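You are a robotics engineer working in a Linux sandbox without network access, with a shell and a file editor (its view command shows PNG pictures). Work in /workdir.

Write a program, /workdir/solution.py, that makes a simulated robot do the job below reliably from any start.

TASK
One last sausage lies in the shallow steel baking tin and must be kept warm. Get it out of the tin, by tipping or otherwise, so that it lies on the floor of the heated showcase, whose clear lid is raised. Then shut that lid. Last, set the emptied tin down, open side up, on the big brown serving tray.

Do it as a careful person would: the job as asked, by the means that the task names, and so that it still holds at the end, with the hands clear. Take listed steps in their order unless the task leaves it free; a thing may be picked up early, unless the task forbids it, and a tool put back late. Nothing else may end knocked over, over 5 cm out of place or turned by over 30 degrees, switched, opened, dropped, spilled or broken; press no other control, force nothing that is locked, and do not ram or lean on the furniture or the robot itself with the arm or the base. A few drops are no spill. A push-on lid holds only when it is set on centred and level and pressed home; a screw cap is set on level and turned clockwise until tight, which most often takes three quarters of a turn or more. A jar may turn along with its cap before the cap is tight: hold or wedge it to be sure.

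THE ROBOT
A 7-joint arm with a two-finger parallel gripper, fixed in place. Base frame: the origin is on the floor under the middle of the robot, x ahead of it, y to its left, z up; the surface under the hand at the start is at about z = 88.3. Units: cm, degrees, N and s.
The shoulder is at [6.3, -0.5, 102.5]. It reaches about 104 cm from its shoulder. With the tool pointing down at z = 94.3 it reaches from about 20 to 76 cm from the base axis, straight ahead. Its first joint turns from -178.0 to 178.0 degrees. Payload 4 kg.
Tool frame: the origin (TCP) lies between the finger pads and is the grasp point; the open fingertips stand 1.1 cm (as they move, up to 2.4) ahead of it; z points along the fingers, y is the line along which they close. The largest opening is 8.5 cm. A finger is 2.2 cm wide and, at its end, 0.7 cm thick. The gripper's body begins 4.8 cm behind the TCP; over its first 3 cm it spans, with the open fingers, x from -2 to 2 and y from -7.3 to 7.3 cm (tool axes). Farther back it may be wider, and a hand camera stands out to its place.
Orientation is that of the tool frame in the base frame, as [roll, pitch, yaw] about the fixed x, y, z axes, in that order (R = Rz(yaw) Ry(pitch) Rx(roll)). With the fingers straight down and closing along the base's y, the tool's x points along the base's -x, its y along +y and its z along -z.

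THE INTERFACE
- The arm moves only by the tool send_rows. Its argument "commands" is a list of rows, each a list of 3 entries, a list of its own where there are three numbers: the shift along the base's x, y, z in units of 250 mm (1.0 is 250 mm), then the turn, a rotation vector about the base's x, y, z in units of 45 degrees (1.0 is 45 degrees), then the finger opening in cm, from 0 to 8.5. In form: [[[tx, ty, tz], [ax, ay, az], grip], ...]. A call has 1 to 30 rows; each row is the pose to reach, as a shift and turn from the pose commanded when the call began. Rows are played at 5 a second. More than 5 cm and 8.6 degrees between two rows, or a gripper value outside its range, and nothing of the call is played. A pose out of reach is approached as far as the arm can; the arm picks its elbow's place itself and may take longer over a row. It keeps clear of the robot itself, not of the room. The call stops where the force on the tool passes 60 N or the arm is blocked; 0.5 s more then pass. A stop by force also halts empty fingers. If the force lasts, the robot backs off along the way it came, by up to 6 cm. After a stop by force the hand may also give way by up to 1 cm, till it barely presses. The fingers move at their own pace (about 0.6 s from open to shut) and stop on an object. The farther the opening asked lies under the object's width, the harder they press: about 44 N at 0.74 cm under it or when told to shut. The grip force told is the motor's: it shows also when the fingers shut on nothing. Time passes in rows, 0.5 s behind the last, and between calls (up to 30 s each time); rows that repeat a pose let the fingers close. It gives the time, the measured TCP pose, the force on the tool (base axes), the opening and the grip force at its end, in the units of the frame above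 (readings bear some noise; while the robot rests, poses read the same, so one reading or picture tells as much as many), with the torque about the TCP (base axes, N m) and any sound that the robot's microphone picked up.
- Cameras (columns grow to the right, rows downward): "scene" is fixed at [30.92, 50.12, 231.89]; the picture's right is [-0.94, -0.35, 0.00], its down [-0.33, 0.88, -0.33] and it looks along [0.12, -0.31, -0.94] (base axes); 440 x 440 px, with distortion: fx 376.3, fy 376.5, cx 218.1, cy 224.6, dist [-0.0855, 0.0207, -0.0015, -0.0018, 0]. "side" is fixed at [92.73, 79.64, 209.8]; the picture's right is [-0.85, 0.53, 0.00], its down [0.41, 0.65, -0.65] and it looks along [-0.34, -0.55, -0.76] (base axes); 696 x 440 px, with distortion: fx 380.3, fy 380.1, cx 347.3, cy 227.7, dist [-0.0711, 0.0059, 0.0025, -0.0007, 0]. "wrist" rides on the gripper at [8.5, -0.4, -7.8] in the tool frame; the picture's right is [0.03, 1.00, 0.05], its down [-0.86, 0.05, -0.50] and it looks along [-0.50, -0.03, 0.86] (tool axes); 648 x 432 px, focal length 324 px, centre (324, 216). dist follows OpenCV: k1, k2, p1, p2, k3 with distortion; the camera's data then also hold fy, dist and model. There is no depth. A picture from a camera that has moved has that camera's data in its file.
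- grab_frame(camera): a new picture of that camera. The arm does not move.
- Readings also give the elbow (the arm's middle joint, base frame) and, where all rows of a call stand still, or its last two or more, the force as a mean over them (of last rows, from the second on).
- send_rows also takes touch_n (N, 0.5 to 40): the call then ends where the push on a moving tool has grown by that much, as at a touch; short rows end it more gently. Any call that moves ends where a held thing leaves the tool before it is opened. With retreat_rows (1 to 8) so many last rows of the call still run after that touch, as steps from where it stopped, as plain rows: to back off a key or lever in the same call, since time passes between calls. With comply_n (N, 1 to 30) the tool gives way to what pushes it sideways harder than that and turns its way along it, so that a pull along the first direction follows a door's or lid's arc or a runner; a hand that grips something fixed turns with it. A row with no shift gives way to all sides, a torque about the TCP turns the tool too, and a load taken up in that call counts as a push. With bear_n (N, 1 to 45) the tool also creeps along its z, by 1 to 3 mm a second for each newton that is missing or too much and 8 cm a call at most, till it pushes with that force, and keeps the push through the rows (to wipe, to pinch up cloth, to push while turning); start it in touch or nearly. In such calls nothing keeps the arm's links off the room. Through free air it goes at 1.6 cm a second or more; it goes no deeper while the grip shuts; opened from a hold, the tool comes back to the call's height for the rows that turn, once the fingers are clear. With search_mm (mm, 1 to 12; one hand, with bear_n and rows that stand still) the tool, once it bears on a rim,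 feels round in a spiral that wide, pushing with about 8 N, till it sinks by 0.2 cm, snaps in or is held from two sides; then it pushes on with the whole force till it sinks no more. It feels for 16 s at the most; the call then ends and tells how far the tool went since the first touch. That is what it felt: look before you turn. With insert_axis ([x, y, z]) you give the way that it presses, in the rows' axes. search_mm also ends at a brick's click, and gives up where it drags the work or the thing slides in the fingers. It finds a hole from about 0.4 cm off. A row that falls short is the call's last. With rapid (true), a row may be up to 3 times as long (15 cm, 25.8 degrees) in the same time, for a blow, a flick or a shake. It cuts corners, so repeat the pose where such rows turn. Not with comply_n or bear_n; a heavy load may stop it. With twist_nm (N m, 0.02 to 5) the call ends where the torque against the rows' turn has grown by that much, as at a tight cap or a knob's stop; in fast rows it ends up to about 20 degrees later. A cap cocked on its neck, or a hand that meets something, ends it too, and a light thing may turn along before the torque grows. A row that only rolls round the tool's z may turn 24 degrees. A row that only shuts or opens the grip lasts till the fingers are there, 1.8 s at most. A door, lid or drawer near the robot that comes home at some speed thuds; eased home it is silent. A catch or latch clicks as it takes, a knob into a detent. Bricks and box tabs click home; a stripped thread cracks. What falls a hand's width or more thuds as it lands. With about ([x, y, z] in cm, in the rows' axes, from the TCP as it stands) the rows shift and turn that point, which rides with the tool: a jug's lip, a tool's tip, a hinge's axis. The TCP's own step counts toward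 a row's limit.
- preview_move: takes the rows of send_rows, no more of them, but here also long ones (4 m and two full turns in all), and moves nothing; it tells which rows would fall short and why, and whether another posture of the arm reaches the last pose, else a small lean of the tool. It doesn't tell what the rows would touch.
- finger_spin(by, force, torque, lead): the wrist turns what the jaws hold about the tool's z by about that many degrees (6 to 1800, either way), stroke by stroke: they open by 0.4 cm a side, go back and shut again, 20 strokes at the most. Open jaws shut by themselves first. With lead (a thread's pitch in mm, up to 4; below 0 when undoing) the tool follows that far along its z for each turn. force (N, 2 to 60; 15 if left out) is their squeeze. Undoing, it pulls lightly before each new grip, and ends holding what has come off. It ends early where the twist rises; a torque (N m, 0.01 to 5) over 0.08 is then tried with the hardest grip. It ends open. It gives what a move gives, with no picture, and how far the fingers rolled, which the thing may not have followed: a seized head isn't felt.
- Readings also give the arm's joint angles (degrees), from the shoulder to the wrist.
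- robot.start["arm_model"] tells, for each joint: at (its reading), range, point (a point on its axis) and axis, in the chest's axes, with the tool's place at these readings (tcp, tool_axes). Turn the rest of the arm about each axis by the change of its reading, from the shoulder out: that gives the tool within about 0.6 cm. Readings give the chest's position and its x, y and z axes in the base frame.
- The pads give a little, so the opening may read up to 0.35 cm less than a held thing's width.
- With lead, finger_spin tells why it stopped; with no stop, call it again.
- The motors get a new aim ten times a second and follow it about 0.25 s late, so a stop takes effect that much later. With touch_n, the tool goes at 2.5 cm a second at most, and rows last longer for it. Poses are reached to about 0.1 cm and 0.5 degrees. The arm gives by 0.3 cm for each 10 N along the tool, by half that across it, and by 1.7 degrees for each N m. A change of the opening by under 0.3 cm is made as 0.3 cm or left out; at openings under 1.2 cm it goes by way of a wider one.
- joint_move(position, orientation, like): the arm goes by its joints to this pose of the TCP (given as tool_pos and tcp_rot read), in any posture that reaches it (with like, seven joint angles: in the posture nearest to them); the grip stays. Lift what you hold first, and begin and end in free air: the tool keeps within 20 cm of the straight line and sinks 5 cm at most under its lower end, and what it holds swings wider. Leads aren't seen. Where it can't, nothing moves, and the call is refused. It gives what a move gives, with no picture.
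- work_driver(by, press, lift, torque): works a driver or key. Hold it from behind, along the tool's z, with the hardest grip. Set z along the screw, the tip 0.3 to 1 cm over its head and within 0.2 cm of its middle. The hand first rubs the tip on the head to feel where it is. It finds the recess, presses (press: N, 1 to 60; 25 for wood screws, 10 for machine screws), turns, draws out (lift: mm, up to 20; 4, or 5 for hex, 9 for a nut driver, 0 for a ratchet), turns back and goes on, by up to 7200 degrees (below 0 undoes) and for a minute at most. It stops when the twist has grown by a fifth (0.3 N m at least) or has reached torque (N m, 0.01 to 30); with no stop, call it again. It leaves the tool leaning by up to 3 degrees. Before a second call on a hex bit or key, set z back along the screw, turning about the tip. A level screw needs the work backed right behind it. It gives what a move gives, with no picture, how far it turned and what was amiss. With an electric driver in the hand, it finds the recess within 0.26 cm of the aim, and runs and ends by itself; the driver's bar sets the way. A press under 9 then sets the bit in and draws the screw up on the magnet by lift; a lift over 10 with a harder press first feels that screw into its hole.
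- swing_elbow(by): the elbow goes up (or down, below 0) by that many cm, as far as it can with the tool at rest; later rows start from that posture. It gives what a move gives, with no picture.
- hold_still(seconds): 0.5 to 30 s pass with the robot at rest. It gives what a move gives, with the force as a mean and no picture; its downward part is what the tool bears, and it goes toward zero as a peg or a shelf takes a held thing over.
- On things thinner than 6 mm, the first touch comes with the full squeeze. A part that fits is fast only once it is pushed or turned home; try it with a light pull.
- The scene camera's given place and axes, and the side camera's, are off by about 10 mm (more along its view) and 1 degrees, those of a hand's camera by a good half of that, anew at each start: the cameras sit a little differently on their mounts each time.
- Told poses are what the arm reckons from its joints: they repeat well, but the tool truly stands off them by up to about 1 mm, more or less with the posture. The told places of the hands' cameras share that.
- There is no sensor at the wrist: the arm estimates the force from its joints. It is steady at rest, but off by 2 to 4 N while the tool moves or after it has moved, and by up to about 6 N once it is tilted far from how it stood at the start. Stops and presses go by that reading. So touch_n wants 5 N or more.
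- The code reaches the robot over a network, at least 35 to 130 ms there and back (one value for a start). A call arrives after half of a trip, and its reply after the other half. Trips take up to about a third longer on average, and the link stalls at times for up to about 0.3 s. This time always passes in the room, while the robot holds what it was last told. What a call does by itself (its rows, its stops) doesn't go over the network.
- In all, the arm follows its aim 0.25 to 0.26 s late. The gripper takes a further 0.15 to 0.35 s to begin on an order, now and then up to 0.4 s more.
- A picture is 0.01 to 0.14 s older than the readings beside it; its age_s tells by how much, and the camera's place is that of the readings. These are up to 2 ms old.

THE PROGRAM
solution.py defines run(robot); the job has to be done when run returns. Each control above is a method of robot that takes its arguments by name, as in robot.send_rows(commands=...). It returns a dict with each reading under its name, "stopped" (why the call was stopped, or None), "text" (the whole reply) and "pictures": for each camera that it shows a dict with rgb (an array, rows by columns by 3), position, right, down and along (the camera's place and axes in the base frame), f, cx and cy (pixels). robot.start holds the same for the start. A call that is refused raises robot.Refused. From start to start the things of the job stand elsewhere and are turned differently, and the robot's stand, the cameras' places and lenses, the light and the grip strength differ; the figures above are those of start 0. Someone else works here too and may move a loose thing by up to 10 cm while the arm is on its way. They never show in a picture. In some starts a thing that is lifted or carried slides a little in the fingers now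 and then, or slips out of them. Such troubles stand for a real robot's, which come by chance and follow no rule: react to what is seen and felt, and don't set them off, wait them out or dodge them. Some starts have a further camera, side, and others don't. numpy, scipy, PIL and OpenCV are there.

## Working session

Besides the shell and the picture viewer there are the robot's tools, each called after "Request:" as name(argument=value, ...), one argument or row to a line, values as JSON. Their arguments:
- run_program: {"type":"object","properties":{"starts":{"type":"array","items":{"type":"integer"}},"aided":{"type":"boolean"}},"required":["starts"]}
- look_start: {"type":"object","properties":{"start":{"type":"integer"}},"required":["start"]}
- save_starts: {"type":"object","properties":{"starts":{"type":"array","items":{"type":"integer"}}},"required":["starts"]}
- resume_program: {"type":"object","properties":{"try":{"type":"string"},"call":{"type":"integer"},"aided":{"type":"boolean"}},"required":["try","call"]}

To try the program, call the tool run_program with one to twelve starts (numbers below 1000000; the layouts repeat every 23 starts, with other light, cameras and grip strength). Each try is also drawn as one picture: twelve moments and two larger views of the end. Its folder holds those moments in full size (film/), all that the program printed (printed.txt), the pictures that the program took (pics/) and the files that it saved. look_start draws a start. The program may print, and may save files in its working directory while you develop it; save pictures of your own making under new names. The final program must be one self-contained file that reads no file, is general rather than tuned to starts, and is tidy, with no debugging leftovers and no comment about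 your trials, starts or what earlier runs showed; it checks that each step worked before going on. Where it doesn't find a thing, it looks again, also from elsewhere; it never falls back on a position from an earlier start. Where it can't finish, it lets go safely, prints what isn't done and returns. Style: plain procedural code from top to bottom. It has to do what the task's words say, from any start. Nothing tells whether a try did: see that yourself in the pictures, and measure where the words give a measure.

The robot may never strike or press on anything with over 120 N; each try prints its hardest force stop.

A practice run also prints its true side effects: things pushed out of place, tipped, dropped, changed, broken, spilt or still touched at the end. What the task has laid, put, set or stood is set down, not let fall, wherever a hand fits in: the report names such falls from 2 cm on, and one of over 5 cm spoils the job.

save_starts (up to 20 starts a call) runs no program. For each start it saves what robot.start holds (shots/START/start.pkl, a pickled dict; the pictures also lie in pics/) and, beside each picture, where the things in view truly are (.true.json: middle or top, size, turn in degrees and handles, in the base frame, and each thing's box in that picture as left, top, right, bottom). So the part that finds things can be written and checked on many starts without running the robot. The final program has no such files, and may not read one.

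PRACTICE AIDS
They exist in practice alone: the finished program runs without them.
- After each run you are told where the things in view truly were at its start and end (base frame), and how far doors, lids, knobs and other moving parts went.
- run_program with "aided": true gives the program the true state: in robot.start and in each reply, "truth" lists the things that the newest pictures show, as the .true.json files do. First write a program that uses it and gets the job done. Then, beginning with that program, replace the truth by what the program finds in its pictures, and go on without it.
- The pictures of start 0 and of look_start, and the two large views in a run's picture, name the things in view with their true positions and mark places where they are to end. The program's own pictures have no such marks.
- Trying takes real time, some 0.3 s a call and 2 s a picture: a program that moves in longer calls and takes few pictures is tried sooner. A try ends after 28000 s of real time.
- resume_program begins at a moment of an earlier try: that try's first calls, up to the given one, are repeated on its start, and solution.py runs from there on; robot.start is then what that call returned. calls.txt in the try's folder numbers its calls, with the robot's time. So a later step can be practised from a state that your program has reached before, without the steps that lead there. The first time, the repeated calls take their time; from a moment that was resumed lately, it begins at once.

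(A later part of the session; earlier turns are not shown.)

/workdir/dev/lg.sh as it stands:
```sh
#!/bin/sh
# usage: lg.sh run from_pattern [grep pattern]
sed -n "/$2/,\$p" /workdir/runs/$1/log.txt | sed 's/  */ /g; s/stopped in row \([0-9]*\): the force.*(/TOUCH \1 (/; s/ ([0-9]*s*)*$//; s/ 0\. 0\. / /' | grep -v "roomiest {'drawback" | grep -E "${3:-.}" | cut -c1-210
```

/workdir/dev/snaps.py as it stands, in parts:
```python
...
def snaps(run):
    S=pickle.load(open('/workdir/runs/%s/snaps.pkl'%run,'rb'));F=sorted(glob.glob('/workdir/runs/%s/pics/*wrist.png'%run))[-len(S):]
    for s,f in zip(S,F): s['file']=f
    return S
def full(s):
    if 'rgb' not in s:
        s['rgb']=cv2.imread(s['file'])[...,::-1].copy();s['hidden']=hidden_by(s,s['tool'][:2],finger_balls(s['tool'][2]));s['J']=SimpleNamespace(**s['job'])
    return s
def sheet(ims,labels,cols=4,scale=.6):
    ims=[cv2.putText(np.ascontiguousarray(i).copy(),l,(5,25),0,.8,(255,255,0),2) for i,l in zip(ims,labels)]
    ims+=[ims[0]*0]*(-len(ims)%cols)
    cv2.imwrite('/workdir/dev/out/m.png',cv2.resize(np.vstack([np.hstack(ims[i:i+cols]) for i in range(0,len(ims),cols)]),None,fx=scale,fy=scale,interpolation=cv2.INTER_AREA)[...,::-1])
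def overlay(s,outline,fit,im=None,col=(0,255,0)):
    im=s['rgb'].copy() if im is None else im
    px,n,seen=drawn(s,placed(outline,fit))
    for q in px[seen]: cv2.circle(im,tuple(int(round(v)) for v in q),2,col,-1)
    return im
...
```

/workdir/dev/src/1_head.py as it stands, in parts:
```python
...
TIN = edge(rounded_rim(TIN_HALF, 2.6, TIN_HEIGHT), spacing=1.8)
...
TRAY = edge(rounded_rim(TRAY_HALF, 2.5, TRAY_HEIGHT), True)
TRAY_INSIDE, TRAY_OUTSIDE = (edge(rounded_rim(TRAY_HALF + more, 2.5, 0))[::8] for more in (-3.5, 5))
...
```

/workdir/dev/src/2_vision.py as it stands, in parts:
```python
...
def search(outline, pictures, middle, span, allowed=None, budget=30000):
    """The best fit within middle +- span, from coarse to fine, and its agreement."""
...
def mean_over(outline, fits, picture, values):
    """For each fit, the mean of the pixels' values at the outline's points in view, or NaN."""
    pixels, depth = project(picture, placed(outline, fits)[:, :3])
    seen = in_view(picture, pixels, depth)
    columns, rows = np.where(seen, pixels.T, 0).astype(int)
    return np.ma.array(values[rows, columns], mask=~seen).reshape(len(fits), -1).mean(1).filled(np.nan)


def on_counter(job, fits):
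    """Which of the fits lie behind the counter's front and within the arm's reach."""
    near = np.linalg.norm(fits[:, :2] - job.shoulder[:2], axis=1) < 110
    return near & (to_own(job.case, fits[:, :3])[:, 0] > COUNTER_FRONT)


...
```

Request:
run_program(
  starts=[154,155,156,157,158,159,160,161,162,163,164,153],
  aided=true,
)

```text
start 154: the program ran to its end; ended at 368 s after 152 calls; force stops 0; side effects: none; picture: runs/056_start154/film.png
truly, at the start (base frame, cm): sausage middle [17.3, -31.7, 90.3], turned -129.0 degrees; heated showcase floor top [25.4, -80.9, 97.5], turned -129.0 degrees; showcase lid middle [22.5, -78.5, 145.6], turned to 60.6 degrees (shut 0.0, open 72.0); baking tray middle [17.4, -31.5, 89.7], turned -129.0 degrees; serving tray middle [71.1, -43.4, 90.0], turned -57.0 degrees; cereal bowl middle [37.2, -11.1, 91.6], turned -84.0 degrees; bread plate middle [37.6, -5.8, 74.7], turned 33.0 degrees
truly, at the end (base frame, cm): sausage middle [30.1, -65.4, 98.5], turned -128.0 degrees; heated showcase floor top [25.4, -80.9, 97.5], turned -129.0 degrees; showcase lid middle [20.6, -77.0, 126.7], turned to -0.0 degrees (shut 0.0, open 72.0); baking tray middle [69.5, -42.9, 90.2], turned -67.0 degrees; serving tray middle [71.1, -43.4, 90.0], turned -57.0 degrees; cereal bowl middle [37.2, -11.1, 91.6], turned -84.0 degrees
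truly, parts that move: showcase lid turns from 0 (shut) to 72 (open) degrees: 60.6 at the start, -0 to 60.6 on the way, -0 at the end; showcase heat dial turns from 0 (shut) to 180 (open) degrees: 0 at the start, 0 to 0 on the way, 0 at the end
put_tin_on_tray: stopped in row 6: the held thing left the tool; the commanded pose is now the measured one
put_tin_on_tray: the tin slipped out
The job is done.

start 155: the program ran to its end; ended at 227 s after 100 calls; force stops 0; side effects: none; picture: runs/056_start155/film.png
truly, at the start (base frame, cm): sausage middle [37.6, 2.6, 90.1], turned -86.0 degrees; heated showcase floor top [77.9, -39.2, 97.3], turned -86.0 degrees; showcase lid middle [73.3, -39.5, 144.2], turned to 56.0 degrees (shut 0.0, open 72.0); baking tray middle [37.6, 2.8, 89.5], turned -86.0 degrees; serving tray middle [65.4, 38.7, 89.8], turned 14.0 degrees; cereal bowl middle [33.4, 38.1, 91.4], turned -127.0 degrees
truly, at the end (base frame, cm): sausage middle [70.8, -24.6, 98.3], turned -85.0 degrees; heated showcase floor top [77.9, -39.2, 97.3], turned -86.0 degrees; showcase lid middle [71.7, -39.7, 126.5], turned to -0.0 degrees (shut 0.0, open 72.0); baking tray middle [65.2, 38.5, 90.0], turned 25.0 degrees; serving tray middle [65.4, 38.7, 89.8], turned 14.0 degrees; cereal bowl middle [33.4, 38.1, 91.4], turned -127.0 degrees
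truly, parts that move: showcase lid turns from 0 (shut) to 72 (open) degrees: 56 at the start, -0 to 56 on the way, -0 at the end; showcase heat dial turns from 0 (shut) to 180 (open) degrees: 0 at the start, 0 to 0 on the way, 0 at the end
The job is done.

start 156: the program ran to its end; ended at 345 s after 125 calls; force stops 0; side effects: none; picture: runs/056_start156/film.png
truly, at the start (base frame, cm): sausage middle [29.5, 31.9, 90.4], turned -45.0 degrees; heated showcase floor top [83.9, 30.3, 97.6], turned -45.0 degrees; showcase lid middle [81.4, 27.7, 145.9], turned to 61.2 degrees (shut 0.0, open 72.0); baking tray middle [29.4, 32.0, 89.8], turned -45.0 degrees; serving tray middle [37.8, 85.1, 90.2], turned -180.0 degrees
truly, at the end (base frame, cm): sausage middle [66.8, 34.4, 98.6], turned -44.0 degrees; heated showcase floor top [83.9, 30.3, 97.6], turned -45.0 degrees; showcase lid middle [79.5, 25.8, 126.8], turned to -0.0 degrees (shut 0.0, open 72.0); baking tray middle [37.1, 83.6, 90.3], turned 179.0 degrees; serving tray middle [37.8, 85.1, 90.2], turned -180.0 degrees
truly, parts that move: showcase lid turns from 0 (shut) to 72 (open) degrees: 61.2 at the start, -0 to 61.2 on the way, -0 at the end; showcase heat dial turns from 0 (shut) to 180 (open) degrees: 0 at the start, 0 to 0 on the way, 0 at the end
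put_tin_on_tray: stopped in row 1: the held thing left the tool; the commanded pose is now the measured one
The job is done.

start 157: the program ran to its end; ended at 413 s after 155 calls; force stops 0; side effects: none; picture: runs/056_start157/film.png
truly, at the start (base frame, cm): sausage middle [33.4, 23.3, 89.7], turned -91.0 degrees; heated showcase floor top [69.9, -10.8, 96.7], turned -91.0 degrees; showcase lid middle [66.7, -10.7, 145.5], turned to 63.1 degrees (shut 0.0, open 72.0); baking tray middle [33.4, 23.5, 88.9], turned -91.0 degrees; serving tray middle [77.4, 64.9, 89.3], turned 93.0 degrees
truly, at the end (base frame, cm): sausage middle [64.3, -0.5, 97.9], turned -90.0 degrees; heated showcase floor top [69.9, -10.8, 96.7], turned -91.0 degrees; showcase lid middle [63.7, -10.7, 125.9], turned to -0.0 degrees (shut 0.0, open 72.0); baking tray middle [76.2, 63.5, 89.4], turned -87.0 degrees; serving tray middle [77.5, 64.9, 89.3], turned 93.0 degrees
truly, parts that move: showcase lid turns from 0 (shut) to 72 (open) degrees: 63.1 at the start, -0 to 63.1 on the way, -0 at the end; showcase heat dial turns from 0 (shut) to 180 (open) degrees: 0 at the start, 0 to 0 on the way, 0 at the end
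The job is done.

start 158: the program ran to its end; ended at 259 s after 113 calls; force stops 0; side effects: none; picture: runs/056_start158/film.png
truly, at the start (base frame, cm): sausage middle [30.7, -22.4, 89.5], turned -139.0 degrees; heated showcase floor top [30.9, -71.6, 96.8], turned -139.0 degrees; showcase lid middle [29.9, -70.4, 147.2], turned to 70.4 degrees (shut 0.0, open 72.0); baking tray middle [30.8, -22.2, 88.9], turned -139.0 degrees; serving tray middle [88.7, -29.5, 89.2], turned -93.0 degrees; cereal bowl middle [57.2, 2.2, 90.9], turned -96.0 degrees
truly, at the end (base frame, cm): sausage middle [34.6, -60.5, 97.8], turned -137.0 degrees; heated showcase floor top [30.9, -71.6, 96.8], turned -139.0 degrees; showcase lid middle [26.8, -66.9, 126.0], turned to -0.0 degrees (shut 0.0, open 72.0); baking tray middle [89.4, -29.3, 89.4], turned -83.0 degrees; serving tray middle [88.8, -29.5, 89.2], turned -93.0 degrees; cereal bowl middle [57.2, 2.2, 90.9], turned -96.0 degrees
truly, parts that move: showcase lid turns from 0 (shut) to 72 (open) degrees: 70.4 at the start, -0 to 70.4 on the way, -0 at the end; showcase heat dial turns from 0 (shut) to 180 (open) degrees: 0 at the start, 0 to 0 on the way, 0 at the end
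The job is done.

start 159: the program ran to its end; ended at 580 s after 218 calls; force stops 0; side effects: none; picture: runs/056_start159/film.png
truly, at the start (base frame, cm): sausage middle [38.2, 5.2, 89.2], turned -95.0 degrees; heated showcase floor top [72.3, -31.5, 96.3], turned -95.0 degrees; showcase lid middle [71.0, -31.4, 147.0], turned to 71.5 degrees (shut 0.0, open 72.0); baking tray middle [38.2, 5.4, 88.4], turned -95.0 degrees; serving tray middle [77.4, 41.3, 88.7], turned -71.0 degrees
truly, at the end (base frame, cm): sausage middle [67.3, -21.0, 97.4], turned -93.0 degrees; heated showcase floor top [72.3, -31.5, 96.3], turned -95.0 degrees; showcase lid middle [66.1, -31.0, 125.5], turned to -0.0 degrees (shut 0.0, open 72.0); baking tray middle [77.0, 40.1, 88.9], turned -81.0 degrees; serving tray middle [77.4, 41.3, 88.7], turned -71.0 degrees
truly, parts that move: showcase lid turns from 0 (shut) to 72 (open) degrees: 71.5 at the start, 0 to 71.5 on the way, -0 at the end; showcase heat dial turns from 0 (shut) to 180 (open) degrees: 0 at the start, 0 to 0 on the way, 0 at the end
put_tin_on_tray: the fingers missed the tin's wall
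put_tin_on_tray: the tin does not lie still
put_tin_on_tray: the tin does not lie still
The job is done.

start 160: the program ran to its end; ended at 247 s after 114 calls; force stops 0; side effects: none; picture: runs/056_start160/film.png
truly, at the start (base frame, cm): sausage middle [42.5, 4.2, 90.6], turned -90.0 degrees; heated showcase floor top [73.2, -24.3, 97.6], turned -90.0 degrees; showcase lid middle [68.2, -24.4, 143.7], turned to 53.3 degrees (shut 0.0, open 72.0); baking tray middle [42.5, 4.4, 89.9], turned -90.0 degrees; serving tray middle [71.5, 41.8, 90.2], turned 96.0 degrees
truly, at the end (base frame, cm): sausage middle [67.4, -14.3, 98.6], turned -88.0 degrees; heated showcase floor top [73.2, -24.3, 97.6], turned -90.0 degrees; showcase lid middle [67.0, -24.4, 126.7], turned to -0.0 degrees (shut 0.0, open 72.0); baking tray middle [70.2, 40.8, 90.3], turned -84.0 degrees; serving tray middle [71.5, 41.8, 90.2], turned 96.0 degrees; cereal bowl middle [35.6, 36.0, 91.6], turned -67.0 degrees
truly, parts that move: showcase lid turns from 0 (shut) to 72 (open) degrees: 53.3 at the start, -0 to 53.3 on the way, -0 at the end; showcase heat dial turns from 0 (shut) to 180 (open) degrees: 0 at the start, 0 to 0 on the way, 0 at the end
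The job is done.

start 161: the program ran to its end; ended at 309 s after 132 calls; force stops 0; side effects: none; picture: runs/056_start161/film.png
truly, at the start (base frame, cm): sausage middle [37.2, 20.6, 89.9], turned -89.0 degrees; heated showcase floor top [74.9, -14.5, 97.0], turned -89.0 degrees; showcase lid middle [69.5, -14.6, 142.6], turned to 51.6 degrees (shut 0.0, open 72.0); baking tray middle [37.2, 20.8, 89.1], turned -89.0 degrees; serving tray middle [69.7, 52.1, 89.5], turned 178.0 degrees
truly, at the end (base frame, cm): sausage middle [68.7, -4.5, 98.1], turned -88.0 degrees; heated showcase floor top [74.9, -14.5, 97.0], turned -89.0 degrees; showcase lid middle [68.6, -14.6, 126.2], turned to -0.0 degrees (shut 0.0, open 72.0); baking tray middle [70.0, 52.7, 89.6], turned -172.0 degrees; serving tray middle [69.7, 52.1, 89.5], turned 178.0 degrees
truly, parts that move: showcase lid turns from 0 (shut) to 72 (open) degrees: 51.6 at the start, -0 to 51.6 on the way, -0 at the end; showcase heat dial turns from 0 (shut) to 180 (open) degrees: 0 at the start, 0 to 0 on the way, 0 at the end
The job is done.

start 162: the program ran to its end; ended at 369 s after 155 calls; force stops 0; side effects: none; picture: runs/056_start162/film.png
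truly, at the start (base frame, cm): sausage middle [30.2, 20.6, 90.1], turned -91.0 degrees; heated showcase floor top [66.6, -16.8, 97.3], turned -91.0 degrees; showcase lid middle [62.8, -16.7, 145.3], turned to 60.5 degrees (shut 0.0, open 72.0); baking tray middle [30.2, 20.8, 89.4], turned -91.0 degrees; serving tray middle [63.2, 61.6, 89.7], turned 151.0 degrees; breakfast plate middle [33.3, -3.8, 76.9], turned -114.0 degrees; breakfast plate middle [33.4, -3.8, 76.1], turned 81.0 degrees; breakfast plate middle [33.3, -3.8, 75.3], turned -25.0 degrees; breakfast plate middle [32.4, 18.8, 77.8], turned -38.0 degrees; breakfast plate middle [33.4, -3.8, 74.5], turned 149.0 degrees; breakfast plate middle [32.4, 18.8, 76.9], turned 42.0 degrees; breakfast plate middle [32.5, 18.7, 76.1], turned -97.0 degrees; breakfast plate middle [32.5, 18.8, 75.3], turned 49.0 degrees; breakfast plate middle [32.5, 18.7, 74.5], turned 25.0 degrees
truly, at the end (base frame, cm): sausage middle [60.9, -6.8, 98.3], turned -89.0 degrees; heated showcase floor top [66.6, -16.8, 97.3], turned -91.0 degrees; showcase lid middle [60.4, -16.7, 126.4], turned to -0.0 degrees (shut 0.0, open 72.0); baking tray middle [63.9, 61.9, 89.9], turned 150.0 degrees; serving tray middle [63.3, 61.6, 89.7], turned 151.0 degrees; breakfast plate middle [32.4, 18.8, 77.8], turned -38.0 degrees; breakfast plate middle [32.4, 18.8, 76.9], turned 42.0 degrees; breakfast plate middle [33.3, -3.8, 76.9], turned -114.0 degrees; breakfast plate middle [32.5, 18.7, 76.1], turned -97.0 degrees
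truly, parts that move: showcase lid turns from 0 (shut) to 72 (open) degrees: 60.5 at the start, -0 to 60.5 on the way, -0 at the end; showcase heat dial turns from 0 (shut) to 180 (open) degrees: 0 at the start, 0 to 0 on the way, 0 at the end
put_tin_on_tray: stopped in row 5: the held thing left the tool; the commanded pose is now the measured one
put_tin_on_tray: stopped in row 16: the held thing left the tool; the commanded pose is now the measured one
The job is done.

start 163: the program ran to its end; ended at 244 s after 107 calls; force stops 0; side effects: none; picture: runs/056_start163/film.png
truly, at the start (base frame, cm): sausage middle [40.1, 1.2, 88.6], turned -89.0 degrees; heated showcase floor top [77.9, -32.5, 95.8], turned -89.0 degrees; showcase lid middle [75.2, -32.6, 145.1], turned to 65.6 degrees (shut 0.0, open 72.0); baking tray middle [40.1, 1.4, 87.9], turned -89.0 degrees; serving tray middle [77.4, 39.2, 88.2], turned 169.0 degrees; breakfast plate middle [43.8, -18.2, 74.8], turned 34.0 degrees; breakfast plate middle [43.8, -18.2, 73.9], turned -72.0 degrees; breakfast plate middle [43.7, -18.2, 73.0], turned 101.0 degrees
truly, at the end (base frame, cm): sausage middle [71.6, -22.6, 96.9], turned -88.0 degrees; heated showcase floor top [77.9, -32.5, 95.8], turned -89.0 degrees; showcase lid middle [71.7, -32.6, 124.9], turned to -0.0 degrees (shut 0.0, open 72.0); baking tray middle [75.6, 38.4, 88.4], turned -12.0 degrees; serving tray middle [77.4, 39.2, 88.2], turned 169.0 degrees; cereal bowl middle [43.0, 28.6, 89.8], turned -100.0 degrees
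truly, parts that move: showcase lid turns from 0 (shut) to 72 (open) degrees: 65.6 at the start, -0 to 65.6 on the way, -0 at the end; showcase heat dial turns from 0 (shut) to 180 (open) degrees: 0 at the start, 0 to 0 on the way, 0 at the end
The job is done.

start 164: the program ran to its end; ended at 252 s after 109 calls; force stops 0; side effects: none; picture: runs/056_start164/film.png
truly, at the start (base frame, cm): sausage middle [37.5, -1.9, 89.7], turned -91.0 degrees; heated showcase floor top [74.1, -24.4, 96.8], turned -91.0 degrees; showcase lid middle [72.9, -24.4, 147.6], turned to 71.9 degrees (shut 0.0, open 72.0); baking tray middle [37.5, -1.7, 89.0], turned -91.0 degrees; serving tray middle [76.0, 33.3, 89.3], turned -86.0 degrees; cereal bowl middle [38.9, 25.5, 90.9], turned -41.0 degrees; showcase heat dial middle [51.5, -45.9, 93.3], turned to 0.0 degrees (shut 0.0, open 180.0)
truly, at the end (base frame, cm): sausage middle [68.6, -14.4, 97.8], turned -90.0 degrees; heated showcase floor top [74.1, -24.4, 96.8], turned -91.0 degrees; showcase lid middle [67.8, -24.3, 126.0], turned to -0.0 degrees (shut 0.0, open 72.0); baking tray middle [75.5, 33.1, 89.5], turned -86.0 degrees; serving tray middle [76.0, 33.3, 89.3], turned -86.0 degrees; cereal bowl middle [38.9, 25.5, 90.9], turned -41.0 degrees
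truly, parts that move: showcase lid turns from 0 (shut) to 72 (open) degrees: 71.9 at the start, -0 to 71.9 on the way, -0 at the end; showcase heat dial turns from 0 (shut) to 180 (open) degrees: 0 at the start, 0 to 0 on the way, 0 at the end
The job is done.

start 153: the program ran to its end; ended at 254 s after 112 calls; force stops 0; side effects: none; picture: runs/056_start153/film.png
truly, at the start (base frame, cm): sausage middle [42.0, 6.7, 89.9], turned -88.0 degrees; heated showcase floor top [75.9, -21.1, 97.0], turned -88.0 degrees; showcase lid middle [72.3, -21.2, 145.2], turned to 61.1 degrees (shut 0.0, open 72.0); baking tray middle [42.0, 7.0, 89.1], turned -88.0 degrees; serving tray middle [80.8, 43.8, 89.4], turned -174.0 degrees
truly, at the end (base frame, cm): sausage middle [69.6, -11.3, 98.1], turned -88.0 degrees; heated showcase floor top [75.9, -21.1, 97.0], turned -88.0 degrees; showcase lid middle [69.7, -21.3, 126.1], turned to -0.0 degrees (shut 0.0, open 72.0); baking tray middle [80.9, 44.5, 89.6], turned 16.0 degrees; serving tray middle [80.8, 43.8, 89.4], turned -174.0 degrees
truly, parts that move: showcase lid turns from 0 (shut) to 72 (open) degrees: 61.1 at the start, -0 to 61.1 on the way, -0 at the end; showcase heat dial turns from 0 (shut) to 180 (open) degrees: 0 at the start, 0 to 0 on the way, 0 at the end
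The job is done.
```

```bash
cd /workdir/dev; ls ../runs | tail -3; grep -n "3\.2\|1.8 \* home" src/4_steps.py; grep fit_case ../runs/056_start159/log.txt; ./lg.sh 056_start159 "shut_lid ==" "plan|RAISED|SOUND|baking|serving|still|snapshot" | sed 's/search //; s/ TRUE//' | paste -sd' ' | sed 's/ t[0-9]* snapshot/\n#/g; s/ t[0-9]* / | /g' | cut -c1-250
```

```text
056_start162
056_start163
056_start164
289:                  for push in (1.8 * home, 2.5 * unit(home + 2 * across)))
549:        job.opening = 3.2
t38 fit_case_and_mount [ 72.25 -31.55  95.98   0.     0.    -4.97   1.  ] [ 0.55  0.46 -0.32 -0.33 -0.1   0.18] [72.3, -31.5, 96.3] (1s)
t187 snapshot 15 | serving tray [76.44 42.47 87.48 18.56 0.91] 0.39 [77.4, 41.3, 88.7] yaw -71.0 tilt 0
# 16 | baking tray [37.45 6.4 87.48 -4.99 0.91] 0.30 [38.2, 5.4, 88.4] yaw -95.0 tilt 1
# 17 | baking tray [37.36 6.5 87.48 -5.1 0.91] 0.28 [38.2, 5.4, 88.4] yaw -95.0 tilt 1 | tin_way RAISED Setback('found no free way for the tin') | tin_way RAISED Setback('found no free way for the tin') | tin_way RAISED Setback('found no free way for
# 18 | baking tray [37.6 6. 87.7 -5.26 0.91] 0.18 [38.2, 5.4, 88.4] yaw -95.0 tilt 1 | baking tray [37.5 4.8 87.48 -5.12 0.91] 0.26 [38.2, 5.4, 88.4] yaw -95.0 tilt 1 | still_there False
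# 19 | baking tray [37.38 6.53 87.48 -5.19 0.91] 0.29 [38.2, 5.4, 88.4] yaw -95.0 tilt 1 | tin_way RAISED Setback('found no free way for the tin') | tin_way RAISED Setback('found no free way for the tin') | tin_plan N 16 tilt 49 grip (20, -90, 40) 20
# 20 | baking tray [37.64 6.03 87.74 -5.33 0.91] 0.17 [38.2, 5.4, 88.4] yaw -95.0 tilt 1 | baking tray [37.52 4.92 87.48 -4.92 0.91] 0.25 [38.2, 5.4, 88.4] yaw -95.0 tilt 1 | still_there False
# 21 | baking tray [37.52 7.11 87.48 -4.97 0.89] 0.28 [38.2, 5.4, 88.4] yaw -95.0 tilt 1 | tin_way RAISED Setback('found no free way for the tin') | tin_way RAISED Setback('found no free way for the tin') | tin_plan N 16 tilt 47 grip (20, 90, 30) 20 
# 22 | baking tray [37.91 6.75 87.78 -5.24 0.89] 0.18 [38.2, 5.4, 88.4] yaw -95.0 tilt 1 | baking tray [37.39 3.71 87.48 -7.13 0.89] 0.18 [38.2, 5.4, 88.4] yaw -95.0 tilt 1 | still_there True | put_tin_on_tray RAISED Setback("the fingers missed the t
# 23 | serving tray [76.53 42.03 87.48 18.76 0.92] 0.41 [77.4, 41.3, 88.7] yaw -71.0 tilt 0
# 24 | baking tray [37.34 6.17 87.48 -4.49 0.91] 0.30 [38.1, 5.4, 88.4] yaw -94.0 tilt 1
# 25 | baking tray [37.3 6.52 87.48 -4.43 0.9 ] 0.28 [38.1, 5.4, 88.4] yaw -94.0 tilt 1 | tin_way RAISED Setback('found no free way for the tin') | tin_way RAISED Setback('found no free way for the tin') | tin_plan N 16 tilt 48 grip (20, -90, 40) 20 
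# 26 | baking tray [37.58 6.04 87.77 -5.21 0.9 ] 0.17 [38.1, 5.4, 88.4] yaw -94.0 tilt 1 | baking tray [37.26 4.65 87.48 -4.67 0.9 ] 0.25 [38.1, 5.4, 88.4] yaw -94.0 tilt 1 | still_there False
# 27 | baking tray [37.32 6.33 87.48 -4.17 0.91] 0.28 [38.1, 5.4, 88.4] yaw -94.0 tilt 1 | tin_way RAISED Setback('found no free way for the tin') | tin_way RAISED Setback('found no free way for the tin') | tin_plan N 16 tilt 49 grip (20, 90, 30) 20 
# 28 | baking tray [37.54 5.88 87.48 -4.87 0.91] 0.18 [38.1, 5.4, 88.4] yaw -94.0 tilt 1 | baking tray [37.36 4.41 87.48 -5.38 0.91] 0.22 [38.1, 5.4, 88.4] yaw -94.0 tilt 1 | still_there False
# 29 | baking tray [37.91 5.64 87.48 -4.95 0.95] 0.31 [38.1, 5.4, 88.4] yaw -94.0 tilt 1
# 30 | baking tray [38.65 6.27 87.48 -3.23 0.9 ] 0.30 [38.1, 5.4, 88.4] yaw -94.0 tilt 1
# 31 | baking tray [37.88 5.67 87.48 -5.65 0.95] 0.28 [38.1, 5.4, 88.4] yaw -94.0 tilt 1
# 32 | baking tray [37.31 6.21 87.48 -3.56 0.91] 0.26 [38.1, 5.4, 88.4] yaw -94.0 tilt 1
# 33 | baking tray [37.03 4.26 87.48 -4.48 0.91] 0.29 [38.1, 5.4, 88.4] yaw -94.0 tilt 1
# 34 | baking tray [37.35 6.22 87.48 -4.99 0.91] 0.31 [38.1, 5.4, 88.4] yaw -94.0 tilt 1 | put_tin_on_tray RAISED Setback('the tin does not lie still')
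# 35 | serving tray [76.37 42.38 87.48 18.21 0.91] 0.40 [77.4, 41.3, 88.7] yaw -71.0 tilt 0
# 36 | baking tray [36.99 4.86 87.48 -4.77 0.9 ] 0.30 [38.1, 5.4, 88.4] yaw -94.0 tilt 1
# 37 | baking tray [37.32 7.06 87.48 -4.23 0.89] 0.28 [38.1, 5.4, 88.4] yaw -94.0 tilt 1
# 38 | baking tray [38.81 6.23 87.48 -3.12 0.9 ] 0.29 [38.1, 5.4, 88.4] yaw -94.0 tilt 1
# 39 | baking tray [37.12 4.42 87.48 -4.5 0.9 ] 0.30 [38.1, 5.4, 88.4] yaw -94.0 tilt 1
# 40 | baking tray [37.6 7.26 87.48 -4.55 0.89] 0.31 [38.1, 5.4, 88.4] yaw -94.0 tilt 1
# 41 | baking tray [37.03 3.79 87.48 -4.69 0.89] 0.28 [38.1, 5.4, 88.4] yaw -94.0 tilt 1
# 42 | baking tray [37.41 6.11 87.48 -4.56 0.91] 0.30 [38.1, 5.4, 88.4] yaw -94.0 tilt 1 | put_tin_on_tray RAISED Setback('the tin does not lie still')
# 43 | serving tray [76.71 42.03 87.48 18.56 0.92] 0.46 [77.4, 41.3, 88.7] yaw -71.0 tilt 0
# 44 | baking tray [37.26 5.04 87.48 -4.24 0.91] 0.36 [38.1, 5.4, 88.4] yaw -94.0 tilt 1
# 45 | baking tray [37.15 4.56 87.48 -4.55 0.91] 0.30 [38.1, 5.4, 88.4] yaw -94.0 tilt 1 | tin_way RAISED Setback('found no free way for the tin') | tin_plan N 16 tilt 57 grip (10, -90, 40) 20 bowl 0.0 d 8.0 room 2.4 [76.71 42.03 89.48 8.56 0.91]
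# 46 | baking tray [37.54 5.06 87.5 -4.63 0.91] 0.18 [38.1, 5.4, 88.4] yaw -94.0 tilt 1 | baking tray [38.82 6.33 87.48 -5.29 0.91] 0.27 [38.1, 5.4, 88.4] yaw -94.0 tilt 1 | still_there False
# 47 | baking tray [38.78 6.41 87.48 -4.48 0.9 ] 0.32 [38.1, 5.4, 88.4] yaw -94.0 tilt 1
# 48 | baking tray [37.51 6.91 87.48 -5.08 0.91] 0.33 [38.1, 5.4, 88.4] yaw -94.0 tilt 1
# 49 | baking tray [37.38 6.95 87.48 -4.65 0.89] 0.27 [38.1, 5.4, 88.4] yaw -94.0 tilt 1 | tin_way RAISED Setback('found no free way for the tin') | tin_way RAISED Setback('found no free way for the tin') | tin_way RAISED Setback('found no free way f
# 50 | baking tray [37.66 7.05 87.18 -6.15 0.89] 0.26 [38.1, 5.4, 88.4] yaw -94.0 tilt 1 | baking tray [38.84 6.59 87.48 -6.06 0.89] 0.27 [38.1, 5.4, 88.4] yaw -94.0 tilt 1 | still_there True
# 51 | serving tray [76.52 42.11 87.48 19.04 0.91] 0.39 [77.4, 41.3, 88.7] yaw -71.0 tilt 0
# 52 | baking tray [76.25 40.69 87.48 8.76 0.94] 0.37 [77.0, 40.1, 88.9] yaw -81.0 tilt 0 | baking tray [76.05 40.7 88.18 8.53 0.93] 0.38 [77.0, 40.1, 88.9] yaw -81.0 tilt 0
```

```bash
cd /workdir/dev; cat > c3.py <<'E'
from snaps import *
S=snaps('056_start159')
t=S[16]['truth'];print(t['serving tray']['size'],t['baking tray']['size'])
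ims=[]
for k,o,f in ((15,TRAY,[76.44,42.47,87.48,0,0,18.56,.91]),(17,TIN,[37.36,6.5,87.48,0,0,-5.1,.91])):
    ims.append(overlay(full(S[k-1]),o,np.array(f)))
sheet(ims,['15','17'],2,1)
import re
rows=[]
for r in sorted(glob.glob('/workdir/runs/0[45]*/snaps.pkl')):
    r=r.split('/')[-2];S=snaps(r)
    if len(S)<17: continue
    t=S[16]['truth']
    if 'serving tray' not in t or 'baking tray' not in t: continue
    L=[l for l in open('/workdir/runs/%s/log.txt'%r) if 'search serving' in l]
    sc=[float(re.search(r'([\d.]+) *\]',l).group(1)) for l in L]
    a,b=max(t['serving tray']['size'][:2])/40.2,max(t['baking tray']['size'][:2])/30.4
    rows.append((a,b,sc[1]-a))
    if abs(sc[1]-a+.01)>.02: print(r,'%.3f %.3f'%(a,b),sc)
rows=np.array(rows);print(len(rows),rows.min(0),rows.max(0),np.round(rows.mean(0)*100,1),(rows[:,1]-rows[:,0]).std())
E
python3 c3.py
```

```text
[38.9, 28.7, 1.9] [29.6, 15.7, 1.4]
045_start111 1.057 1.066 [0.97, 0.92, 0.91, 1.04, 0.91, 0.91, 0.91, 1.03]
056_start159 0.968 0.974 [0.96, 0.91, 0.92, 0.91, 0.92, 0.91]
64 [ 0.97  0.97 -0.14] [1.13 1.13 0.  ] [103.  103.8  -0.7] 0.001088146432901774
```

View /workdir/dev/out/m.png

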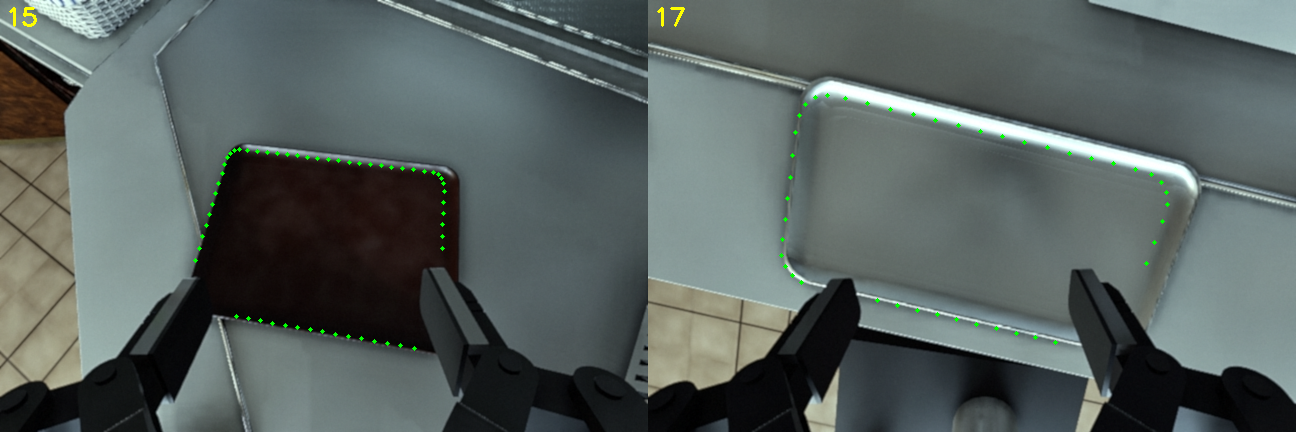

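```bash
cd /workdir/dev; cat > c4.py <<'E'
from snaps import *
import snaps as sn
T0=sn.TRAY.copy();P0=T0.copy();P0[:,7]=0;ends=abs(T0[:,1])>18
V={'now':T0,'ends':np.vstack([T0,T0[ends]]),'plain':P0,'plain+ends':np.vstack([P0,T0[ends]]),'both+ends':np.vstack([T0,P0,T0[ends],P0[ends]])}
R=[r.split('/')[-2] for r in sorted(glob.glob('/workdir/runs/0[45]*/snaps.pkl'))]
E={k:[] for k in V}
for r in R[int(sys.argv[1])::2]:
    S=snaps(r)
    if len(S)<17 or S[0]['job'].get('case') is not None: continue
    L=open('/workdir/runs/%s/log.txt'%r).read().split('\n')
    N=[int(a.split()[2]) for a,b in zip(L,L[1:]) if ' snapshot ' in a and 'search serving' in b]
    if not ('111' in r or '159' in r): N=sorted({N[0],N[-1]})
    for n in N:
        s=full(S[n-1]);t=s['truth'].get('serving tray');J=s['J']
        if not t or J.tray is None or np.linalg.norm(J.tray[:2]-t['centre'][:2])>15: continue
        for k,o in V.items():
            def possible(fits):
                return on_counter(J,fits)&(mean_over(TRAY_INSIDE,fits,s,sh)<mean_over(TRAY_OUTSIDE,fits,s,sh)-0.4)
            sh=np.log(cv2.blur(s["rgb"][...,1].astype(np.float32),(7,7))+25)
            f,sc=search(o,[s],[*J.tray[:2],J.counter,0,0,t['yaw']+90,1.03],[12,12,0,0,0,20,.12],possible,4000)
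            e=(np.linalg.norm(f[:2]-t['centre'][:2]),f[6]-max(t['size'])/40.2,sc);E[k].append(e)
            if e[0]>1 or abs(e[1]+.007)>.02: print(r,n,k,np.round(e,2),flush=True)
for k,e in E.items():
    e=np.array(e);print(k,len(e),'pos %.2f scale %.3f+-%.3f score min %.2f med %.2f'%(e[:,0].mean(),e[:,1].mean(),e[:,1].std(),e[:,2].min(),np.median(e[:,2])))
E
export OMP_NUM_THREADS=1; (python3 c4.py 0 > out/a0.txt 2>&1 &  python3 c4.py 1 > out/a1.txt 2>&1; wait); cat out/a0.txt out/a1.txt | sed 's/  */ /g'
```

```text
046_start107 56 now [12.29 0.08 0.04]
046_start107 56 ends [14.26 -0.04 0.04]
046_start107 56 plain [12.32 0.09 0.04]
046_start107 56 plain+ends [10.24 0.14 0.03]
046_start107 56 both+ends [12.23 0.09 0.04]
046_start112 62 now [0.29 0.06 0. ]
046_start112 62 ends [0.29 0.06 0. ]
046_start112 62 plain [0.29 0.06 0. ]
046_start112 62 plain+ends [0.29 0.06 0. ]
046_start112 62 both+ends [0.29 0.06 0. ]
056_start155 15 ends [ 0.38 -0.03 0.47]
056_start155 15 both+ends [ 0.43 -0.03 0.44]
056_start155 19 ends [ 0.46 -0.03 0.46]
056_start159 15 now [ 1.43 -0.05 0.39]
056_start159 23 now [ 1.12 -0.04 0.41]
056_start159 35 now [ 0.93 -0.04 0.39]
056_start159 43 now [ 1.05 -0.05 0.47]
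056_start159 43 both+ends [ 1.49 -0.05 0.42]
056_start159 51 now [ 1.24 -0.06 0.39]
now 67 pos 0.50 scale -0.005+-0.019 score min 0.00 med 0.52
ends 67 pos 0.47 scale -0.004+-0.011 score min 0.00 med 0.51
plain 67 pos 0.40 scale -0.002+-0.014 score min 0.00 med 0.49
plain+ends 67 pos 0.37 scale -0.001+-0.020 score min 0.00 med 0.49
both+ends 67 pos 0.44 scale -0.003+-0.016 score min 0.00 med 0.50
046_start102 70 now [0.21 0.03 0. ]
046_start102 70 ends [0.21 0.03 0. ]
046_start102 70 plain [0.21 0.03 0. ]
046_start102 70 plain+ends [0.21 0.03 0. ]
046_start102 70 both+ends [0.21 0.03 0. ]
046_start108 64 now [ 0.15 -0.03 0. ]
046_start108 64 ends [ 0.15 -0.03 0. ]
046_start108 64 plain [ 0.15 -0.03 0. ]
046_start108 64 plain+ends [ 0.15 -0.03 0. ]
046_start108 64 both+ends [ 0.15 -0.03 0. ]
046_start111 25 now [ 2.09 -0.1 0.3 ]
046_start111 26 now [ 0.63 -0.03 0. ]
046_start111 26 ends [ 0.63 -0.03 0. ]
046_start111 26 plain [ 0.63 -0.03 0. ]
046_start111 26 plain+ends [ 0.63 -0.03 0. ]
046_start111 26 both+ends [ 0.63 -0.03 0. ]
046_start111 27 now [ 4.36 -0.1 0.17]
046_start111 27 ends [ 4.59 -0.15 0.2 ]
046_start111 27 plain [ 4.35 -0.1 0.18]
046_start111 27 plain+ends [ 6.26 -0.01 0.21]
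046_start111 27 both+ends [ 6.23 -0. 0.21]
046_start111 28 now [ 0.63 -0.03 0. ]
046_start111 28 ends [ 0.63 -0.03 0. ]
046_start111 28 plain [ 0.63 -0.03 0. ]
046_start111 28 plain+ends [ 0.63 -0.03 0. ]
046_start111 28 both+ends [ 0.63 -0.03 0. ]
046_start111 29 now [ 0.63 -0.03 0. ]
046_start111 29 ends [ 0.63 -0.03 0. ]
046_start111 29 plain [ 0.63 -0.03 0. ]
046_start111 29 plain+ends [ 0.63 -0.03 0. ]
046_start111 29 both+ends [ 0.63 -0.03 0. ]
046_start111 30 now [ 0.63 -0.03 0. ]
046_start111 30 ends [ 0.63 -0.03 0. ]
046_start111 30 plain [ 0.63 -0.03 0. ]
046_start111 30 plain+ends [ 0.63 -0.03 0. ]
046_start111 30 both+ends [ 0.63 -0.03 0. ]
046_start111 33 now [ 2.13 -0.09 0.3 ]
046_start111 33 ends [ 1.13 -0.05 0.29]
046_start111 33 plain [ 2.15 -0.09 0.29]
046_start111 33 plain+ends [ 2.15 -0.09 0.28]
046_start111 33 both+ends [ 1.87 -0.08 0.29]
046_start111 34 now [ 0.63 -0.03 0. ]
046_start111 34 ends [ 0.63 -0.03 0. ]
046_start111 34 plain [ 0.63 -0.03 0. ]
046_start111 34 plain+ends [ 0.63 -0.03 0. ]
046_start111 34 both+ends [ 0.63 -0.03 0. ]
046_start111 35 now [4.9 0. 0.17]
046_start111 35 ends [ 8.06 -0.1 0.21]
046_start111 35 plain [ 3.9 -0.05 0.17]
046_start111 35 plain+ends [ 7.98 -0.1 0.21]
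046_start111 35 both+ends [ 8.14 -0.09 0.2 ]
046_start111 36 now [ 0.63 -0.03 0. ]
046_start111 36 ends [ 0.63 -0.03 0. ]
046_start111 36 plain [ 0.63 -0.03 0. ]
046_start111 36 plain+ends [ 0.63 -0.03 0. ]
046_start111 36 both+ends [ 0.63 -0.03 0. ]
046_start111 37 now [ 0.63 -0.03 0. ]
046_start111 37 ends [ 0.63 -0.03 0. ]
046_start111 37 plain [ 0.63 -0.03 0. ]
046_start111 37 plain+ends [ 0.63 -0.03 0. ]
046_start111 37 both+ends [ 0.63 -0.03 0. ]
046_start111 38 now [ 0.63 -0.03 0. ]
046_start111 38 ends [ 0.63 -0.03 0. ]
046_start111 38 plain [ 0.63 -0.03 0. ]
046_start111 38 plain+ends [ 0.63 -0.03 0. ]
046_start111 38 both+ends [ 0.63 -0.03 0. ]
046_start111 41 now [ 2.12 -0.1 0.3 ]
046_start111 41 plain [ 1.96 -0.09 0.29]
046_start111 42 now [ 7.15 -0.15 0.06]
046_start111 42 ends [ 5.45 -0.15 0.06]
046_start111 42 plain [ 7.24 -0.15 0.06]
046_start111 42 plain+ends [ 7.02 -0.1 0.06]
046_start111 42 both+ends [ 6.98 -0.15 0.06]
046_start111 43 now [4.49 0.03 0.17]
046_start111 43 ends [ 3.67 -0.09 0.2 ]
046_start111 43 plain [4.5 0.02 0.17]
046_start111 43 plain+ends [4.59 0.01 0.21]
046_start111 43 both+ends [4.63 0.03 0.2 ]
046_start111 44 now [ 0.63 -0.03 0. ]
046_start111 44 ends [ 0.63 -0.03 0. ]
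046_start111 44 plain [ 0.63 -0.03 0. ]
046_start111 44 plain+ends [ 0.63 -0.03 0. ]
046_start111 44 both+ends [ 0.63 -0.03 0. ]
046_start111 45 now [ 0.63 -0.03 0. ]
046_start111 45 ends [ 0.63 -0.03 0. ]
046_start111 45 plain [ 0.63 -0.03 0. ]
046_start111 45 plain+ends [ 0.63 -0.03 0. ]
046_start111 45 both+ends [ 0.63 -0.03 0. ]
046_start111 46 now [ 0.63 -0.03 0. ]
046_start111 46 ends [ 0.63 -0.03 0. ]
046_start111 46 plain [ 0.63 -0.03 0. ]
046_start111 46 plain+ends [ 0.63 -0.03 0. ]
046_start111 46 both+ends [ 0.63 -0.03 0. ]
046_start111 50 now [ 7.69 -0.14 0.06]
046_start111 50 ends [ 7.03 -0.15 0.06]
046_start111 50 plain [ 7.47 -0.14 0.06]
046_start111 50 plain+ends [ 7.45 -0.15 0.06]
046_start111 50 both+ends [ 7.65 -0.15 0.06]
046_start111 51 plain [ 3.68 -0.14 0.2 ]
046_start111 51 plain+ends [ 3.69 -0.15 0.2 ]
046_start111 52 now [16.2 -0.02 0.04]
046_start111 52 ends [15.92 -0.01 0.05]
046_start111 52 plain [16.32 -0.02 0.04]
046_start111 52 plain+ends [14.28 0.09 0.01]
046_start111 52 both+ends [15.53 0.02 0.05]
046_start111 53 now [ 0.63 -0.03 0. ]
046_start111 53 ends [ 0.63 -0.03 0. ]
046_start111 53 plain [ 0.63 -0.03 0. ]
046_start111 53 plain+ends [ 0.63 -0.03 0. ]
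046_start111 53 both+ends [ 0.63 -0.03 0. ]
046_start111 54 now [ 0.63 -0.03 0. ]
046_start111 54 ends [ 0.63 -0.03 0. ]
046_start111 54 plain [ 0.63 -0.03 0. ]
046_start111 54 plain+ends [ 0.63 -0.03 0. ]
046_start111 54 both+ends [ 0.63 -0.03 0. ]
046_start111 58 now [ 7.46 -0.09 0.01]
046_start111 58 ends [ 8.91 -0.15 0.01]
046_start111 58 plain [4.74 0.08 0.01]
046_start111 58 plain+ends [5.23 0.03 0.01]
046_start111 58 both+ends [ 8.43 -0.11 0.01]
046_start111 59 now [ 4.27 -0.13 0.18]
046_start111 59 ends [ 4.7 -0.15 0.21]
046_start111 59 plain [ 4.51 -0.15 0.17]
046_start111 59 plain+ends [ 4.39 -0.14 0.21]
046_start111 59 both+ends [ 4.36 -0.13 0.21]
046_start111 60 now [ 0.63 -0.03 0. ]
046_start111 60 ends [ 0.63 -0.03 0. ]
046_start111 60 plain [ 0.63 -0.03 0. ]
046_start111 60 plain+ends [ 0.63 -0.03 0. ]
046_start111 60 both+ends [ 0.63 -0.03 0. ]
046_start111 61 now [ 0.63 -0.03 0. ]
046_start111 61 ends [ 0.63 -0.03 0. ]
046_start111 61 plain [ 0.63 -0.03 0. ]
046_start111 61 plain+ends [ 0.63 -0.03 0. ]
046_start111 61 both+ends [ 0.63 -0.03 0. ]
046_start111 62 now [ 0.63 -0.03 0. ]
046_start111 62 ends [ 0.63 -0.03 0. ]
046_start111 62 plain [ 0.63 -0.03 0. ]
046_start111 62 plain+ends [ 0.63 -0.03 0. ]
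046_start111 62 both+ends [ 0.63 -0.03 0. ]
046_start111 63 now [1.02 0.02 0.53]
046_start111 63 ends [1.05 0.01 0.54]
046_start111 63 plain [1.03 0.02 0.52]
046_start111 63 plain+ends [1.04 0.01 0.53]
046_start111 63 both+ends [0.92 0.02 0.53]
046_start111 64 now [1.19 0.01 0.54]
046_start111 64 ends [1.23 0.01 0.55]
046_start111 64 plain [1.24 0.01 0.54]
046_start111 64 plain+ends [1.1 0.01 0.55]
046_start111 64 both+ends [1.2 0.01 0.55]
046_start111 65 now [ 1.52 -0.08 0.3 ]
046_start111 65 ends [ 3.11 -0.13 0.29]
046_start111 65 plain [ 3.34 -0.15 0.3 ]
046_start111 65 plain+ends [ 2.99 -0.14 0.29]
046_start111 65 both+ends [ 3.14 -0.14 0.29]
046_start111 66 now [ 0.63 -0.03 0. ]
046_start111 66 ends [ 0.63 -0.03 0. ]
046_start111 66 plain [ 0.63 -0.03 0. ]
046_start111 66 plain+ends [ 0.63 -0.03 0. ]
046_start111 66 both+ends [ 0.63 -0.03 0. ]
046_start111 67 now [ 4.05 -0.12 0.17]
046_start111 67 ends [ 7.1 -0.06 0.21]
046_start111 67 plain [ 4.36 -0.15 0.18]
046_start111 67 plain+ends [ 4.46 -0.15 0.22]
046_start111 67 both+ends [ 4.51 -0.15 0.21]
046_start111 68 now [14.86 0.04 0.01]
046_start111 68 ends [ 0.63 -0.03 0. ]
046_start111 68 plain [14.61 0.08 0.01]
046_start111 68 plain+ends [ 0.63 -0.03 0. ]
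046_start111 68 both+ends [16.02 0. 0.03]
046_start111 69 now [ 0.63 -0.03 0. ]
046_start111 69 ends [ 0.63 -0.03 0. ]
046_start111 69 plain [ 0.63 -0.03 0. ]
046_start111 69 plain+ends [ 0.63 -0.03 0. ]
046_start111 69 both+ends [ 0.63 -0.03 0. ]
046_start111 70 now [ 0.63 -0.03 0. ]
046_start111 70 ends [ 0.63 -0.03 0. ]
046_start111 70 plain [ 0.63 -0.03 0. ]
046_start111 70 plain+ends [ 0.63 -0.03 0. ]
046_start111 70 both+ends [ 0.63 -0.03 0. ]
046_start111 73 now [ 2.16 -0.1 0.3 ]
046_start111 73 ends [ 1.89 -0.09 0.29]
046_start111 73 plain [ 1.93 -0.08 0.3 ]
046_start111 73 plain+ends [ 1.78 -0.08 0.29]
046_start111 73 both+ends [ 2.23 -0.09 0.29]
046_start111 74 now [ 0.63 -0.03 0. ]
046_start111 74 ends [ 0.63 -0.03 0. ]
046_start111 74 plain [ 0.63 -0.03 0. ]
046_start111 74 plain+ends [ 0.63 -0.03 0. ]
046_start111 74 both+ends [ 0.63 -0.03 0. ]
046_start111 75 now [7.59 0.03 0.16]
046_start111 75 ends [7.47 0.04 0.2 ]
046_start111 75 plain [10.24 -0.14 0.16]
046_start111 75 plain+ends [10.08 -0.11 0.2 ]
046_start111 75 both+ends [ 9.93 -0.11 0.2 ]
046_start111 76 now [14.05 -0. 0.03]
046_start111 76 ends [12.92 0.09 0.03]
046_start111 76 plain [15.75 -0.15 0.04]
046_start111 76 plain+ends [13.28 0. 0.03]
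046_start111 76 both+ends [14.55 -0.1 0.04]
046_start111 77 now [ 4.02 -0.14 0.12]
046_start111 77 ends [ 4.16 -0.15 0.15]
046_start111 77 plain [ 4.36 -0.15 0.11]
046_start111 77 plain+ends [ 4.07 -0.13 0.15]
046_start111 77 both+ends [ 4.23 -0.15 0.14]
046_start111 78 now [ 0.63 -0.03 0. ]
046_start111 78 ends [ 0.63 -0.03 0. ]
046_start111 78 plain [ 0.63 -0.03 0. ]
046_start111 78 plain+ends [ 0.63 -0.03 0. ]
046_start111 78 both+ends [ 0.63 -0.03 0. ]
046_start94 70 now [0.16 0.02 0. ]
046_start94 70 ends [0.16 0.02 0. ]
046_start94 70 plain [0.16 0.02 0. ]
046_start94 70 plain+ends [0.16 0.02 0. ]
046_start94 70 both+ends [0.16 0.02 0. ]
now 118 pos 1.29 scale -0.017+-0.035 score min 0.00 med 0.49
ends 118 pos 1.16 scale -0.017+-0.038 score min 0.00 med 0.48
plain 118 pos 1.30 scale -0.020+-0.042 score min 0.00 med 0.45
plain+ends 118 pos 1.18 scale -0.017+-0.037 score min 0.00 med 0.46
both+ends 118 pos 1.34 scale -0.018+-0.037 score min 0.00 med 0.47
```

```bash
cd /workdir/dev; cat ../runs/046_start111/printed.txt | cut -c1-80 | uniq -c; grep -B1 "search serving" ../runs/045_start111/log.txt | grep snapshot | awk '{printf "%s ", $3}'; python3 snaps.py 046_start111:25,33,41,63,65 045_start111:15
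```

```text
      7 put_tin_on_tray: the serving tray is not in sight
      1 Not done: setting the tin on the serving tray.
15 29 35 38 51 57 61 
```

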